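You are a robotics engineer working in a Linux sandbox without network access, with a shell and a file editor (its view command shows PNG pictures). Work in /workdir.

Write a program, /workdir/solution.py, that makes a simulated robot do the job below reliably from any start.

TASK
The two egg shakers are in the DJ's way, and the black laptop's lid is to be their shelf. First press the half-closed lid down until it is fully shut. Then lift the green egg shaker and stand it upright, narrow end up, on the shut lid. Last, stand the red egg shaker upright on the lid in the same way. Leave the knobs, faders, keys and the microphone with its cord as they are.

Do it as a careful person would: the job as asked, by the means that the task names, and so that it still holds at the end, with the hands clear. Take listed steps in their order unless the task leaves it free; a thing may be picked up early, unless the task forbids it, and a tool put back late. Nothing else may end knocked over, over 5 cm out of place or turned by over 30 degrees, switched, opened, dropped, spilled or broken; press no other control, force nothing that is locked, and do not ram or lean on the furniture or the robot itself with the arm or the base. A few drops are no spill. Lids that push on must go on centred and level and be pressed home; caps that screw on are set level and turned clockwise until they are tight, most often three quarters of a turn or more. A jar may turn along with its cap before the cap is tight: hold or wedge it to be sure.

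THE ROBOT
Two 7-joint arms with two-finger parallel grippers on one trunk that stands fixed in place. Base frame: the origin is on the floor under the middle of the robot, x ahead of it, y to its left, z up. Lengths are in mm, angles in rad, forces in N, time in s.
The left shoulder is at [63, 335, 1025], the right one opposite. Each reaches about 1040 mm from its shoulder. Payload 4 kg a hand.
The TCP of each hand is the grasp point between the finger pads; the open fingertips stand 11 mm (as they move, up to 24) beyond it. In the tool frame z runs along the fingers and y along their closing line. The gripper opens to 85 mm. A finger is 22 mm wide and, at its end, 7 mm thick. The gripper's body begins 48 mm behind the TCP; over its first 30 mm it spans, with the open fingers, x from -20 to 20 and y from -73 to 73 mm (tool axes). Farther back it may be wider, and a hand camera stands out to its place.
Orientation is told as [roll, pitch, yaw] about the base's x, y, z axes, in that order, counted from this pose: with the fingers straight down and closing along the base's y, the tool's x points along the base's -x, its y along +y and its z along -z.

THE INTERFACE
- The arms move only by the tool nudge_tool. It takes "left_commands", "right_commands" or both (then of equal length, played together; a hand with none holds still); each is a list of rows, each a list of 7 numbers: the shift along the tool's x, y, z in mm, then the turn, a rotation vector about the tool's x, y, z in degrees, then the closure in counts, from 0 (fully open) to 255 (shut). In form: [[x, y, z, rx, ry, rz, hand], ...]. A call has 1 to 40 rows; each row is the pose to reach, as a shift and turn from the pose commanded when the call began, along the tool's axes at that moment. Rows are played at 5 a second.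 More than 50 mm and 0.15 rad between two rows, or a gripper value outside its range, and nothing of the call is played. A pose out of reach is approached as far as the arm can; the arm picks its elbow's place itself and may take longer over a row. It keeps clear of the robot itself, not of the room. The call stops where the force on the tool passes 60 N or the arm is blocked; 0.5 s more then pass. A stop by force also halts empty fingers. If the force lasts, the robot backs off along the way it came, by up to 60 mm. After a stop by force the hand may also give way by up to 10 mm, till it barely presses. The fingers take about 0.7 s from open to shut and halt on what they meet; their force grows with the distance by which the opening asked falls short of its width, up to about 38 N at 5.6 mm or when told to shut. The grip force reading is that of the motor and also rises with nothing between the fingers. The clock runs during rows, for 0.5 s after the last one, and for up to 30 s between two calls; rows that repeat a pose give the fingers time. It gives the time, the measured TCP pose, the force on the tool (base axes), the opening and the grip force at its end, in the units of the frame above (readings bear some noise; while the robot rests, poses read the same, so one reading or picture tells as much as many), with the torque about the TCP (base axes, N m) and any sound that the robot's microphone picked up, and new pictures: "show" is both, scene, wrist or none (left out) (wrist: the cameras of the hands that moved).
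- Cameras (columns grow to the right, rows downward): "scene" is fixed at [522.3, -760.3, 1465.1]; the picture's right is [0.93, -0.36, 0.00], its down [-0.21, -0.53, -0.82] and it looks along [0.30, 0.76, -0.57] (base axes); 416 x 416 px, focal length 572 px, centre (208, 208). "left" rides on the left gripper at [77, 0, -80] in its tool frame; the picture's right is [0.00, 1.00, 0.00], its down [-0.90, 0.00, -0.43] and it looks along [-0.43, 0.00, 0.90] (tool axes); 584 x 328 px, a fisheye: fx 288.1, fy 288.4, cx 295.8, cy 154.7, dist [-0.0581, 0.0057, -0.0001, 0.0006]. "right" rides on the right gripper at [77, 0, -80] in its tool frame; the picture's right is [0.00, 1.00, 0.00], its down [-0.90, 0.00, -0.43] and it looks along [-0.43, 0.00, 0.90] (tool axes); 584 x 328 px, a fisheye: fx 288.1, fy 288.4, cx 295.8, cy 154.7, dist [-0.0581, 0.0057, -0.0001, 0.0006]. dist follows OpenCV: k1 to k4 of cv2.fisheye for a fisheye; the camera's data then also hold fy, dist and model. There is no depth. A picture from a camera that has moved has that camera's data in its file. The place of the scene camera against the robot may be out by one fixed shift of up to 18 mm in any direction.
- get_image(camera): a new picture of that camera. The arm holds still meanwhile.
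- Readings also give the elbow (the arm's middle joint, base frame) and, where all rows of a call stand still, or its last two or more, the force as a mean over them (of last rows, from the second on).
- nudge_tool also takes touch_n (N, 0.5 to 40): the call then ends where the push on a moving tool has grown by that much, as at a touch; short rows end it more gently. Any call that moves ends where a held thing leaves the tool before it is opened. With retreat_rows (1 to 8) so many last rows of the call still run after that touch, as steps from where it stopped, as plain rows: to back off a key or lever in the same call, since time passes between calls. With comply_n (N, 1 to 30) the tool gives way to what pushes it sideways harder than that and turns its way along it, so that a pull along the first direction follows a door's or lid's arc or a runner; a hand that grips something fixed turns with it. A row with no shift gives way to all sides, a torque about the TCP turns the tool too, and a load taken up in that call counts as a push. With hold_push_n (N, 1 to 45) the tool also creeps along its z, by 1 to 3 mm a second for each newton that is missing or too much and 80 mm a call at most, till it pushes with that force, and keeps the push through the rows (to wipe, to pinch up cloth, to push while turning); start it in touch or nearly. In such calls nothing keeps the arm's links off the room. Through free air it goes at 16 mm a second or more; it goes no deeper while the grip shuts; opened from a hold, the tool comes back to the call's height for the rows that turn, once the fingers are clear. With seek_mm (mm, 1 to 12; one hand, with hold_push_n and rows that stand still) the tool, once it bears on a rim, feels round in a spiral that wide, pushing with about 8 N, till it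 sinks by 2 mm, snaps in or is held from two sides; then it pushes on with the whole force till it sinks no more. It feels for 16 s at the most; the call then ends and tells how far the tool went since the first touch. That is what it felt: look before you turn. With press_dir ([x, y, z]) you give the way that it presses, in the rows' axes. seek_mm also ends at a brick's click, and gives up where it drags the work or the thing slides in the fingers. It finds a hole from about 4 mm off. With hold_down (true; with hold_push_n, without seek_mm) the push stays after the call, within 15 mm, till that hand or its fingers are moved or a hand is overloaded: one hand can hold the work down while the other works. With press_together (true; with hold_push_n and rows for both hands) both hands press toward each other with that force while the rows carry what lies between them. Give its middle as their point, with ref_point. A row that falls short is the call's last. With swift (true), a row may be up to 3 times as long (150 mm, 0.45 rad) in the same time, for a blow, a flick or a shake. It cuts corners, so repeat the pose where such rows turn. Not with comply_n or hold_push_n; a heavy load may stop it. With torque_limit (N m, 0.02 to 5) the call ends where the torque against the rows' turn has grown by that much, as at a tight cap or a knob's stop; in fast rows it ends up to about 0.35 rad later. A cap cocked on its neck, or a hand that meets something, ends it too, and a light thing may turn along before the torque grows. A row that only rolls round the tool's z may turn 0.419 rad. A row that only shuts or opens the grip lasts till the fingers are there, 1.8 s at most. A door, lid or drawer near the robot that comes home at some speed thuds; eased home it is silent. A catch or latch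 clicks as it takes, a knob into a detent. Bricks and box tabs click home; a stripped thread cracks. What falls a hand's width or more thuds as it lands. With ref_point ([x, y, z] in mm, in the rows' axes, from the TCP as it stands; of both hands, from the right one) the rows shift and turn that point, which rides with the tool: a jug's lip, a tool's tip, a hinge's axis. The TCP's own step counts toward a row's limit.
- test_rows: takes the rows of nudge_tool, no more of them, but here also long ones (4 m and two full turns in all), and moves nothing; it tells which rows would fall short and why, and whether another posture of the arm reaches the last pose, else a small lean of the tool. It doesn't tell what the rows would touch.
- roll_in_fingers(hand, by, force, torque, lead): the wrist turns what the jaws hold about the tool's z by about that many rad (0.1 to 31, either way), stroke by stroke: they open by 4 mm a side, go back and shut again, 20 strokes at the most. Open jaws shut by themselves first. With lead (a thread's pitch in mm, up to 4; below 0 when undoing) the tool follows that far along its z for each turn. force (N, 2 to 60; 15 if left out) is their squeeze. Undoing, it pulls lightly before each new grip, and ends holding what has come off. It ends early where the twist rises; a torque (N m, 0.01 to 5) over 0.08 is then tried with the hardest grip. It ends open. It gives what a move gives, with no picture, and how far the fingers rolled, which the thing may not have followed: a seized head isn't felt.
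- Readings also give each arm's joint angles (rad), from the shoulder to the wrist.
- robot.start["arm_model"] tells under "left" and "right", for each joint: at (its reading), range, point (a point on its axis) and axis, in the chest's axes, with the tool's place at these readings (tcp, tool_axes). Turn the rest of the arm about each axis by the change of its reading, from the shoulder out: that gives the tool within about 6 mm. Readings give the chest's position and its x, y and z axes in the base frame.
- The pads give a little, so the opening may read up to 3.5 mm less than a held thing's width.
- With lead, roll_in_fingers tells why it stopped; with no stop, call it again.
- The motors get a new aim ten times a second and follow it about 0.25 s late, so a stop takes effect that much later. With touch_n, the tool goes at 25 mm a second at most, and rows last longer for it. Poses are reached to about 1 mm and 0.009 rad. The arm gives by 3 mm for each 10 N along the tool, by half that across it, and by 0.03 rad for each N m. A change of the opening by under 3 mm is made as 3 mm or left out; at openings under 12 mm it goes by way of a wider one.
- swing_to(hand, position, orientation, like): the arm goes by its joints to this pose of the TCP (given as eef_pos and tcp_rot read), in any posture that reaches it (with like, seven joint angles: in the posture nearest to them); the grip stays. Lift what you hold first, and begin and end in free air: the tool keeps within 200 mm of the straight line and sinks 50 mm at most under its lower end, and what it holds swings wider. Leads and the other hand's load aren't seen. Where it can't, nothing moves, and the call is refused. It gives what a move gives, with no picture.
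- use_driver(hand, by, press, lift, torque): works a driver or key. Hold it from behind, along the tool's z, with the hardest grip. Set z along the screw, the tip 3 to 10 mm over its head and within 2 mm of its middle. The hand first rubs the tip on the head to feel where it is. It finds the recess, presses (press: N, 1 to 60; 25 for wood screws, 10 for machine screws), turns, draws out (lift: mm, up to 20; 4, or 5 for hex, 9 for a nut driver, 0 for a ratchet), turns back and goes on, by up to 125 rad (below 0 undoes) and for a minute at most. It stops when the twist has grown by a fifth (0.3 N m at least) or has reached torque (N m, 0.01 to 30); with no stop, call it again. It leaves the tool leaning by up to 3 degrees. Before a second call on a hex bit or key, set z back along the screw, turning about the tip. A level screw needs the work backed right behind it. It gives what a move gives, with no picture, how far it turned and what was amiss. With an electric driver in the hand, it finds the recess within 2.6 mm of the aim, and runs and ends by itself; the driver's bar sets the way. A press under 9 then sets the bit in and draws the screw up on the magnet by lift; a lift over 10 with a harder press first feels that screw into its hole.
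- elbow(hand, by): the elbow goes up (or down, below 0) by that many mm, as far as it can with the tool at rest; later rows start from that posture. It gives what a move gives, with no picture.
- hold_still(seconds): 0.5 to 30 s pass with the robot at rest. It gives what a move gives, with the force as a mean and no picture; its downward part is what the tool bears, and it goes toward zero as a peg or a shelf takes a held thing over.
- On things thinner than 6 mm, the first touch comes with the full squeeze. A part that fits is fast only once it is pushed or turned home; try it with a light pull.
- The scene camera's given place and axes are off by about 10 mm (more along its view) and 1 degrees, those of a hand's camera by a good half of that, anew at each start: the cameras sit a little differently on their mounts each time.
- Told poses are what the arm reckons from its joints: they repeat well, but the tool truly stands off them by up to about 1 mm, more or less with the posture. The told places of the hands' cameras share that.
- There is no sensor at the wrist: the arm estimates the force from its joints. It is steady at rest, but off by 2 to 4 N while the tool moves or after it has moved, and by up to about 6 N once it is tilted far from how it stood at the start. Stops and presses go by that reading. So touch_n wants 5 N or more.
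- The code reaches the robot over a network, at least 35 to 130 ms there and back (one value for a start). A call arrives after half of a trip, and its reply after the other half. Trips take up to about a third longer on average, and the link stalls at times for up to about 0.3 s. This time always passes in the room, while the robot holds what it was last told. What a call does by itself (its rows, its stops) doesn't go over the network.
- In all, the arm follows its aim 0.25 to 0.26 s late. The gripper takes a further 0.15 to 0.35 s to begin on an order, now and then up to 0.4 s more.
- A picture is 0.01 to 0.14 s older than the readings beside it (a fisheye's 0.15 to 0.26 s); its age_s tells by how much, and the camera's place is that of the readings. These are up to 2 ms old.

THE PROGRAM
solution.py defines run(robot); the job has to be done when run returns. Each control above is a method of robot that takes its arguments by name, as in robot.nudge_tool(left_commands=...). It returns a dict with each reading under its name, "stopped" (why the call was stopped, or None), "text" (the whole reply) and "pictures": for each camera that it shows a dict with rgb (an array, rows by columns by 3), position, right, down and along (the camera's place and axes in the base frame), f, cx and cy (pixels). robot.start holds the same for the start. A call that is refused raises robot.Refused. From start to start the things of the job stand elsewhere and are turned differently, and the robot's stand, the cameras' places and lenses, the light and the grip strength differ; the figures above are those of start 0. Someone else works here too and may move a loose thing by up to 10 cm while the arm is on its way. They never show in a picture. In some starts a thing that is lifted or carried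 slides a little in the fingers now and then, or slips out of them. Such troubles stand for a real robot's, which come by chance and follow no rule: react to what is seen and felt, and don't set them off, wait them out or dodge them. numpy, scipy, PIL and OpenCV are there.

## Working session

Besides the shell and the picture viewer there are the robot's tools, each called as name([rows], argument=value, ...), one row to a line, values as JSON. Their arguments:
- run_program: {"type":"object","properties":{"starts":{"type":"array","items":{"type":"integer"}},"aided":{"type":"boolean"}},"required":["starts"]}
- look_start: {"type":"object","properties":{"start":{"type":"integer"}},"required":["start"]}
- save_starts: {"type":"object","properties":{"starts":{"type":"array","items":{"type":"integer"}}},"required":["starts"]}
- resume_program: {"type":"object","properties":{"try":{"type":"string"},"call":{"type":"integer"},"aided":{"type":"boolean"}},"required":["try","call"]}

Start 0 reads:
time_s: 0.0
left_eef_pos: [499.0, 334.7, 1083.5]
left_tcp_rot: [-0.002, -0.002, 0.002]
left_contact_force: [0.0, 0.0, 0.0]
left_moment: [0.0, 0.0, 0.0]
left_finger_gap: 85.1
left_grasp_force: 0.1
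left_joint angles: [0.545, 0.361, 0.831, 1.395, -0.267, 1.499, -2.871]
left_elbow: [195.1, 257.0, 1417.0]
right_eef_pos: [442.1, -317.1, 1083.1]
right_tcp_rot: [0.0, -0.002, -0.002]
right_contact_force: [0.0, 0.0, 0.0]
right_moment: [0.0, 0.0, 0.0]
right_finger_gap: 85.1
right_grasp_force: 0.0
right_joint angles: [2.196, -0.703, 1.368, 1.58, 0.693, 1.693, 2.356]
right_elbow: [225.1, -541.0, 1350.0]
chest position: [-0.0, 0.1, 1024.7]
chest axes: [[1.0, 0.0002, 0.0], [-0.0002, 1.0, 0.0], [0.0, 0.0, 1.0]]
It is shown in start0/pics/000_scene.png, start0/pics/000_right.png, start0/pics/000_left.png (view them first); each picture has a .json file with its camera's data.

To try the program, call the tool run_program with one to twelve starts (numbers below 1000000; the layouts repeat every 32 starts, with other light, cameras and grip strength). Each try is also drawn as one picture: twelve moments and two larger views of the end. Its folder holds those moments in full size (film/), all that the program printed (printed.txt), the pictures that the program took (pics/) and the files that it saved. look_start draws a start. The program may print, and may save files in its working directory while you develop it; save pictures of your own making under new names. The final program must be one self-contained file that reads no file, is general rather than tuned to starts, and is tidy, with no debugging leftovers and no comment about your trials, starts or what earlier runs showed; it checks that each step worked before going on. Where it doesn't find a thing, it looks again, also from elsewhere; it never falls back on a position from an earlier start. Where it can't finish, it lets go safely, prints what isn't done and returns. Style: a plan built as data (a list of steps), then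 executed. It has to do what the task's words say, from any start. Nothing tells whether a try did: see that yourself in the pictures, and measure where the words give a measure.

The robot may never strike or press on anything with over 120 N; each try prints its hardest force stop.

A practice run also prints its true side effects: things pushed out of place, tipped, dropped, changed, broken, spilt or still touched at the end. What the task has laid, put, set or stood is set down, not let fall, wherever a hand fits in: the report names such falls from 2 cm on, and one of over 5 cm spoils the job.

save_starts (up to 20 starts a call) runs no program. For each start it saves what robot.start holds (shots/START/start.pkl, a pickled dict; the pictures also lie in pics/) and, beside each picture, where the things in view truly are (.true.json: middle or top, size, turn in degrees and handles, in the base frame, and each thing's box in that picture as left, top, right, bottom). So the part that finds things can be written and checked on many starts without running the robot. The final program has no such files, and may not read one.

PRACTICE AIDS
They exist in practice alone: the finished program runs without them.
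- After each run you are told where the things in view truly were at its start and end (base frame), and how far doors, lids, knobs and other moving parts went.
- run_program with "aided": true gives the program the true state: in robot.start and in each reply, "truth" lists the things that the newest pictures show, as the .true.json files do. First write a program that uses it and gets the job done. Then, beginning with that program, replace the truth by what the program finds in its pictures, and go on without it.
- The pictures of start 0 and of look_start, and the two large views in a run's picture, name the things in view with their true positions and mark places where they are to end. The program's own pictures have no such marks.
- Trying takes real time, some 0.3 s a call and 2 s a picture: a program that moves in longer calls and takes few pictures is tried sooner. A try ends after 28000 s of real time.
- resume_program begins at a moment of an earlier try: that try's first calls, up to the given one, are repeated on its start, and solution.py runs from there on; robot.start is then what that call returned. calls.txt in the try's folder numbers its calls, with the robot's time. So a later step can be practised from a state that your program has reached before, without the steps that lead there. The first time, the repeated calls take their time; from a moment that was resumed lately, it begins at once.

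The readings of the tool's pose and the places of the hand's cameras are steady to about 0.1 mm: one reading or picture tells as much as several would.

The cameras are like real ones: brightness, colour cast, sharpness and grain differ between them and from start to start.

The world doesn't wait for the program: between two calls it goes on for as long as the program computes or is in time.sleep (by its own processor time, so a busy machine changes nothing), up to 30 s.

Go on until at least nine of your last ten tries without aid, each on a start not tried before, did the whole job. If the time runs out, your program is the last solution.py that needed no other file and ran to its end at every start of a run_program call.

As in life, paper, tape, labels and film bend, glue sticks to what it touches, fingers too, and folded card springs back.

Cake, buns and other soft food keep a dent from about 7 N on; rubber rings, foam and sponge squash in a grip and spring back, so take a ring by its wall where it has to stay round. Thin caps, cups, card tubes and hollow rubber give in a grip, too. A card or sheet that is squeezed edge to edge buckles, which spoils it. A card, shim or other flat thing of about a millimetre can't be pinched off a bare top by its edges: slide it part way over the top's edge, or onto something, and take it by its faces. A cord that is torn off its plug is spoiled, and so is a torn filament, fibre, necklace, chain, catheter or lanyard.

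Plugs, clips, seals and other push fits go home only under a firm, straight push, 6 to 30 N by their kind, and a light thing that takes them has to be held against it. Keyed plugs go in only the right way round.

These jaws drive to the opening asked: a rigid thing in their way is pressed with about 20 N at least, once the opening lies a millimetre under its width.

```bash
cd /workdir; ls -laR . | head -50; cat start0/pics/*.json; nproc; free -g; python3 -c "import cv2, scipy, numpy; print(cv2.__version__, scipy.__version__, numpy.__version__)"; pip list 2>/dev/null
```

```text
.:
total 16
drwxr-xr-x  4 agent agent 4096 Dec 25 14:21 .
drwxr-xr-x 22 root  root  4096 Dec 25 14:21 ..
drwxr-xr-x  2 agent agent 4096 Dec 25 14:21 pics
drwxr-xr-x  3 agent agent 4096 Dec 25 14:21 start0

./pics:
total 8
drwxr-xr-x 2 agent agent 4096 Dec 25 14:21 .
drwxr-xr-x 4 agent agent 4096 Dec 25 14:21 ..

./start0:
total 12
drwxr-xr-x 3 agent agent 4096 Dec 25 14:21 .
drwxr-xr-x 4 agent agent 4096 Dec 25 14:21 ..
drwxr-xr-x 2 agent agent 4096 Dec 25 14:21 pics

./start0/pics:
total 912
drwxr-xr-x 2 agent agent   4096 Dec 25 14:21 .
drwxr-xr-x 3 agent agent   4096 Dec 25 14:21 ..
-rw-r--r-- 1 agent agent    272 Jan  1  1970 000_left.json
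-rw-r--r-- 1 agent agent 317874 Jan  1  1970 000_left.png
-rw-r--r-- 1 agent agent    270 Jan  1  1970 000_right.json
-rw-r--r-- 1 agent agent 290831 Jan  1  1970 000_right.png
-rw-r--r-- 1 agent agent    197 Jan  1  1970 000_scene.json
-rw-r--r-- 1 agent agent 297776 Jan  1  1970 000_scene.png
{"position": [421.2, 334.4, 1164.5], "right": [-0.0004, 1.0, -0.0013], "down": [0.9016, 0.0009, 0.4326], "along": [0.4326, -0.0009, -0.9016], "f": 288.1, "cx": 295.8, "cy": 154.7, "fy": 288.4, "dist": [-0.0581, 0.0057, -0.0001, 0.0006], "model": "fisheye", "age_s": 0.178}{"position": [365.4, -316.3, 1163.2], "right": [0.0028, 1.0, 0.0008], "down": [0.9019, -0.0029, 0.432], "along": [0.432, -0.0005, -0.9019], "f": 288.1, "cx": 295.8, "cy": 154.7, "fy": 288.4, "dist": [-0.0581, 0.0057, -0.0001, 0.0006], "model": "fisheye", "age_s": 0.164}{"position": [522.3, -760.3, 1465.1], "right": [0.9321, -0.3621, 0.0], "down": [-0.2073, -0.5338, -0.8198], "along": [0.2968, 0.7642, -0.5726], "f": 571.5, "cx": 208.0, "cy": 208.0, "age_s": 0.036}2
               total        used        free      shared  buff/cache   available
Mem:               3           0           3           0           0           3
Swap:              0           0           0
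4.12.0 1.16.1 2.3.5
```

View /workdir/start0/pics/000_scene.png

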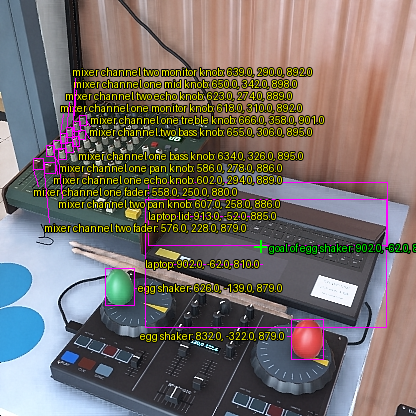

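View /workdir/start0/pics/000_right.png

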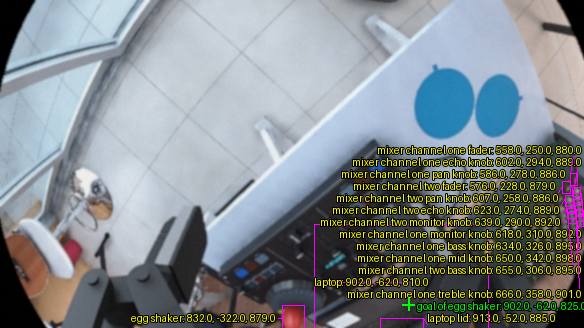

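View /workdir/start0/pics/000_left.png

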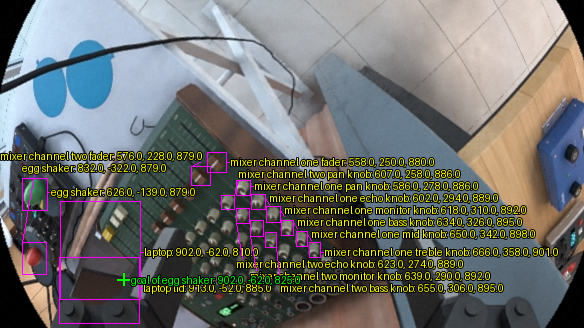

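save_starts(starts=[0,1,2,3,4,5,6,7,8,9,10,11,12,13,14,15,16,17,18,19])

```text
shots/0: start.pkl, pics/000_scene.true.json, pics/000_right.true.json, pics/000_left.true.json
shots/1: start.pkl, pics/000_scene.true.json, pics/000_right.true.json, pics/000_left.true.json
shots/2: start.pkl, pics/000_scene.true.json, pics/000_right.true.json, pics/000_left.true.json
shots/3: start.pkl, pics/000_scene.true.json, pics/000_right.true.json, pics/000_left.true.json
shots/4: start.pkl, pics/000_scene.true.json, pics/000_right.true.json, pics/000_left.true.json
shots/5: start.pkl, pics/000_scene.true.json, pics/000_right.true.json, pics/000_left.true.json
shots/6: start.pkl, pics/000_scene.true.json, pics/000_right.true.json, pics/000_left.true.json
shots/7: start.pkl, pics/000_scene.true.json, pics/000_right.true.json, pics/000_left.true.json
shots/8: start.pkl, pics/000_scene.true.json, pics/000_right.true.json, pics/000_left.true.json
shots/9: start.pkl, pics/000_scene.true.json, pics/000_right.true.json, pics/000_left.true.json
shots/10: start.pkl, pics/000_scene.true.json, pics/000_right.true.json, pics/000_left.true.json
shots/11: start.pkl, pics/000_scene.true.json, pics/000_right.true.json, pics/000_left.true.json
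shots/12: start.pkl, pics/000_scene.true.json, pics/000_right.true.json, pics/000_left.true.json
shots/13: start.pkl, pics/000_scene.true.json, pics/000_right.true.json, pics/000_left.true.json
shots/14: start.pkl, pics/000_scene.true.json, pics/000_right.true.json, pics/000_left.true.json
shots/15: start.pkl, pics/000_scene.true.json, pics/000_right.true.json, pics/000_left.true.json
shots/16: start.pkl, pics/000_scene.true.json, pics/000_right.true.json, pics/000_left.true.json
shots/17: start.pkl, pics/000_scene.true.json, pics/000_right.true.json, pics/000_left.true.json
shots/18: start.pkl, pics/000_scene.true.json, pics/000_right.true.json, pics/000_left.true.json
shots/19: start.pkl, pics/000_scene.true.json, pics/000_right.true.json, pics/000_left.true.json
```

save_starts(starts=[20,21,22,23,24,25,26,27,28,29,30,31])

```text
shots/20: start.pkl, pics/000_scene.true.json, pics/000_right.true.json, pics/000_left.true.json
shots/21: start.pkl, pics/000_scene.true.json, pics/000_right.true.json, pics/000_left.true.json
shots/22: start.pkl, pics/000_scene.true.json, pics/000_right.true.json, pics/000_left.true.json
shots/23: start.pkl, pics/000_scene.true.json, pics/000_right.true.json, pics/000_left.true.json
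shots/24: start.pkl, pics/000_scene.true.json, pics/000_right.true.json, pics/000_left.true.json
shots/25: start.pkl, pics/000_scene.true.json, pics/000_right.true.json, pics/000_left.true.json
shots/26: start.pkl, pics/000_scene.true.json, pics/000_right.true.json, pics/000_left.true.json
shots/27: start.pkl, pics/000_scene.true.json, pics/000_right.true.json, pics/000_left.true.json
shots/28: start.pkl, pics/000_scene.true.json, pics/000_right.true.json, pics/000_left.true.json
shots/29: start.pkl, pics/000_scene.true.json, pics/000_right.true.json, pics/000_left.true.json
shots/30: start.pkl, pics/000_scene.true.json, pics/000_right.true.json, pics/000_left.true.json
shots/31: start.pkl, pics/000_scene.true.json, pics/000_right.true.json, pics/000_left.true.json
```

```bash
cd /workdir; ls -R shots/0; cat shots/0/pics/000_scene.true.json; python3 -c "
import pickle
s=pickle.load(open('shots/0/start.pkl','rb'))
for k,v in s.items():
    if k=='pictures':
        for c,p in v.items(): print(c,{a:(b if a!='rgb' else b.shape) for a,b in p.items()})
    else: print(k,repr(v))
"
```

```text
shots/0:
pics
start.pkl

shots/0/pics:
000_left.json
000_left.png
000_left.true.json
000_right.json
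000_right.png
000_right.true.json
000_scene.json
000_scene.png
000_scene.true.json
{"time_s": 0.0, "things": [{"name": "laptop lid", "centre": [913.0, -52.0, 885.0], "handles": [[843.0, -121.0, 942.0]], "moves": "turns", "axis": [-0.71, 0.71, 0.0], "pivot": [984.0, 20.0, 824.0], "now": 30.0, "shut_open": [0.0, 116.0], "box": [148, 182, 387, 245]}, {"name": "egg shaker", "centre": [626.0, -139.0, 879.0], "size": [42.0, 42.0, 56.0], "yaw": 31.0, "tilt": 0, "foot_top_z": [851.0, 907.0], "box": [105, 268, 134, 305]}, {"name": "laptop", "centre": [902.0, -62.0, 810.0], "size": [362.0, 236.0, 20.0], "yaw": -45.0, "tilt": 0, "foot_top_z": [800.0, 820.0], "box": [145, 199, 386, 327]}, {"name": "egg shaker", "centre": [832.0, -322.0, 879.0], "size": [42.0, 42.0, 56.0], "yaw": 119.0, "tilt": 0, "foot_top_z": [851.0, 907.0], "box": [291, 319, 323, 359]}, {"name": "mixer channel one pan knob", "centre": [586.0, 278.0, 886.0], "handles": [[586.0, 278.0, 888.0]], "moves": "turns", "axis": [0.09, 0.09, -0.99], "pivot": [587.0, 279.0, 878.0], "now": 135.0, "shut_open": [0.0, 270.0], "box": [46, 145, 54, 156]}, {"name": "mixer channel one echo knob", "centre": [602.0, 294.0, 889.0], "handles": [[602.0, 294.0, 891.0]], "moves": "turns", "axis": [0.09, 0.09, -0.99], "pivot": [603.0, 295.0, 881.0], "now": 0.0, "shut_open": [0.0, 270.0], "box": [53, 140, 61, 149]}, {"name": "mixer channel one monitor knob", "centre": [618.0, 310.0, 892.0], "handles": [[618.0, 310.0, 894.0]], "moves": "turns", "axis": [0.09, 0.09, -0.99], "pivot": [619.0, 311.0, 884.0], "now": 0.0, "shut_open": [0.0, 270.0], "box": [60, 133, 67, 143]}, {"name": "mixer channel one fader", "centre": [558.0, 250.0, 880.0], "handles": [[558.0, 250.0, 881.0]], "moves": "slides", "axis": [0.7, 0.7, 0.13], "now": 57.0, "shut_open":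 [0.0, 60.0], "box": [33, 158, 43, 169]}, {"name": "mixer channel one bass knob", "centre": [634.0, 326.0, 895.0], "handles": [[634.0, 326.0, 897.0]], "moves": "turns", "axis": [0.09, 0.09, -0.99], "pivot": [635.0, 327.0, 886.0], "now": 135.0, "shut_open": [0.0, 270.0], "box": [66, 127, 74, 137]}, {"name": "mixer channel two pan knob", "centre": [607.0, 258.0, 886.0], "handles": [[606.0, 258.0, 888.0]], "moves": "turns", "axis": [0.09, 0.09, -0.99], "pivot": [607.0, 259.0, 878.0], "now": 135.0, "shut_open": [0.0, 270.0], "box": [58, 148, 66, 159]}, {"name": "mixer channel two echo knob", "centre": [623.0, 274.0, 889.0], "handles": [[622.0, 274.0, 891.0]], "moves": "turns", "axis": [0.09, 0.09, -0.99], "pivot": [623.0, 275.0, 881.0], "now": 0.0, "shut_open": [0.0, 270.0], "box": [65, 142, 73, 152]}, {"name": "mixer channel one mid knob", "centre": [650.0, 342.0, 898.0], "handles": [[650.0, 342.0, 900.0]], "moves": "turns", "axis": [0.09, 0.09, -0.99], "pivot": [651.0, 343.0, 889.0], "now": 135.0, "shut_open": [0.0, 270.0], "box": [73, 121, 80, 131]}, {"name": "mixer channel two monitor knob", "centre": [639.0, 290.0, 892.0], "handles": [[638.0, 290.0, 894.0]], "moves": "turns", "axis": [0.09, 0.09, -0.99], "pivot": [639.0, 291.0, 884.0], "now": 0.0, "shut_open": [0.0, 270.0], "box": [72, 136, 79, 146]}, {"name": "mixer channel two fader", "centre": [576.0, 228.0, 879.0], "handles": [[576.0, 228.0, 880.0]], "moves": "slides", "axis": [0.7, 0.7, 0.13], "now": 54.0, "shut_open": [0.0, 60.0], "box": [44, 162, 55, 173]}, {"name": "mixer channel two bass knob", "centre": [655.0, 306.0, 895.0], "handles": [[654.0, 306.0, 897.0]], "moves": "turns", "axis": [0.09, 0.09, -0.99], "pivot": [655.0, 307.0, 886.0], "now": 135.0, "shut_open": [0.0, 270.0], "box": [78, 130, 85, 139]}, {"name":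 "mixer channel one treble knob", "centre": [666.0, 358.0, 901.0], "handles": [[666.0, 358.0, 903.0]], "moves": "turns", "axis": [0.09, 0.09, -0.99], "pivot": [667.0, 359.0, 892.0], "now": 135.0, "shut_open": [0.0, 270.0], "box": [79, 115, 86, 125]}]}stopped None
text 'time_s: 0.0\nleft_eef_pos: [499.0, 334.7, 1083.5]\nleft_tcp_rot: [-0.002, -0.002, 0.002]\nleft_contact_force: [0.0, 0.0, 0.0]\nleft_moment: [0.0, 0.0, 0.0]\nleft_finger_gap: 85.1\nleft_grasp_force: 0.1\nleft_joint angles: [0.545, 0.361, 0.831, 1.395, -0.267, 1.499, -2.871]\nleft_elbow: [195.1, 257.0, 1417.0]\nright_eef_pos: [442.1, -317.1, 1083.1]\nright_tcp_rot: [0.0, -0.002, -0.002]\nright_contact_force: [0.0, 0.0, 0.0]\nright_moment: [0.0, 0.0, 0.0]\nright_finger_gap: 85.1\nright_grasp_force: 0.0\nright_joint angles: [2.196, -0.703, 1.368, 1.58, 0.693, 1.693, 2.356]\nright_elbow: [225.1, -541.0, 1350.0]\nchest position: [-0.0, 0.1, 1024.7]\nchest axes: [[1.0, 0.0002, 0.0], [-0.0002, 1.0, 0.0], [0.0, 0.0, 1.0]]'
time_s 0.0
left_eef_pos [499.0, 334.7, 1083.5]
left_tcp_rot [-0.002, -0.002, 0.002]
left_contact_force [0.0, 0.0, 0.0]
left_moment [0.0, 0.0, 0.0]
left_finger_gap 85.1
left_grasp_force 0.1
left_joint angles [0.545, 0.361, 0.831, 1.395, -0.267, 1.499, -2.871]
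left_elbow [195.1, 257.0, 1417.0]
right_eef_pos [442.1, -317.1, 1083.1]
right_tcp_rot [0.0, -0.002, -0.002]
right_contact_force [0.0, 0.0, 0.0]
right_moment [0.0, 0.0, 0.0]
right_finger_gap 85.1
right_grasp_force 0.0
right_joint angles [2.196, -0.703, 1.368, 1.58, 0.693, 1.693, 2.356]
right_elbow [225.1, -541.0, 1350.0]
chest position [-0.0, 0.1, 1024.7]
chest axes [[1.0, 0.0002, 0.0], [-0.0002, 1.0, 0.0], [0.0, 0.0, 1.0]]
scene {'position': array([ 522.3, -760.3, 1465.1]), 'right': array([ 0.9321, -0.3621,  0.    ]), 'down': array([-0.2073, -0.5338, -0.8198]), 'along': array([ 0.2968,  0.7642, -0.5726]), 'f': 571.5, 'cx': 208.0, 'cy': 208.0, 'age_s': 0.036, 'rgb': (416, 416, 3)}
right {'position': array([ 365.4, -316.3, 1163.2]), 'right': array([2.8e-03, 1.0e+00, 8.0e-04]), 'down': array([ 0.9019, -0.0029,  0.432 ]), 'along': array([ 4.320e-01, -5.000e-04, -9.019e-01]), 'f': 288.1, 'cx': 295.8, 'cy': 154.7, 'fy': 288.4, 'dist': array([-0.0581,  0.0057, -0.0001,  0.0006]), 'model': 'fisheye', 'age_s': 0.164, 'rgb': (328, 584, 3)}
left {'position': array([ 421.2,  334.4, 1164.5]), 'right': array([-4.0e-04,  1.0e+00, -1.3e-03]), 'down': array([9.016e-01, 9.000e-04, 4.326e-01]), 'along': array([ 4.326e-01, -9.000e-04, -9.016e-01]), 'f': 288.1, 'cx': 295.8, 'cy': 154.7, 'fy': 288.4, 'dist': array([-0.0581,  0.0057, -0.0001,  0.0006]), 'model': 'fisheye', 'age_s': 0.178, 'rgb': (328, 584, 3)}
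arm_model {'left': {'at': [0.54524, 0.36111, 0.83147, 1.39452, -0.26616, 1.49924, -2.87142], 'range': [[-3.05433, 3.05433], [-2.19911, 2.19911], [-3.05433, 3.05433], [0.03491, 2.53073], [-3.05433, 3.05433], [-2.04204, 2.04204], [-3.05433, 3.05433]], 'point': [[60.0, 330.0, -128.4], [62.8, 334.6, 0.0], [129.6, 301.5, 196.8], [194.7, 257.0, 392.0], [396.5, 306.9, 375.7], [498.4, 335.1, 368.2], [498.7, 334.8, 200.8]], 'axis': [[0.0, 0.0, -1.0], [0.5187, 0.855, 0.0], [0.302, -0.1832, 0.9355], [-0.2416, 0.9346, 0.261], [0.9609, 0.268, -0.0702], [-0.2687, 0.9632, -0.0015], [0.0017, -0.001, -1.0]], 'slides': [False, False, False, False, False, False, False], 'tcp': [498.9, 334.6, 58.7], 'tool_axes': [[-1.0, -0.002, -0.0017], [-0.002, 1.0, -0.001], [0.0017, -0.001, -1.0]]}, 'right': {'at': [2.1951, -0.70389, 1.36869, 1.57917, 0.69377, 1.69332, 2.3555], 'range': [[-3.05433, 3.05433], [-2.19911, 2.19911], [-3.05433, 3.05433], [0.03491, 2.53073], [-3.05433, 3.05433], [-2.04204, 2.04204], [-3.05433, 3.05433]], 'point': [[60.0, -330.0, -128.4], [64.4, -326.9, 0.0], [149.1, -433.6, 160.4], [224.9, -541.0, 324.8], [367.4, -391.7, 354.6], [441.7, -317.3, 367.7], [441.8, -317.1, 200.2]], 'axis': [[0.0, 0.0, 1.0], [-0.8114, -0.5845, 0.0], [-0.3783, 0.5252, -0.7623], [-0.5994, 0.4885, 0.6341], [-0.7022, -0.7012, -0.1235], [-0.7066, 0.7076, -0.0006], [-0.0014, -0.0006, 1.0]], 'slides': [False, False, False, False, False, False, False], 'tcp': [442.0, -317.0, 58.2], 'tool_axes': [[-1.0, 0.0014, -0.0014], [0.0014, 1.0, 0.0006], [0.0014, 0.0006, -1.0]]}}
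```

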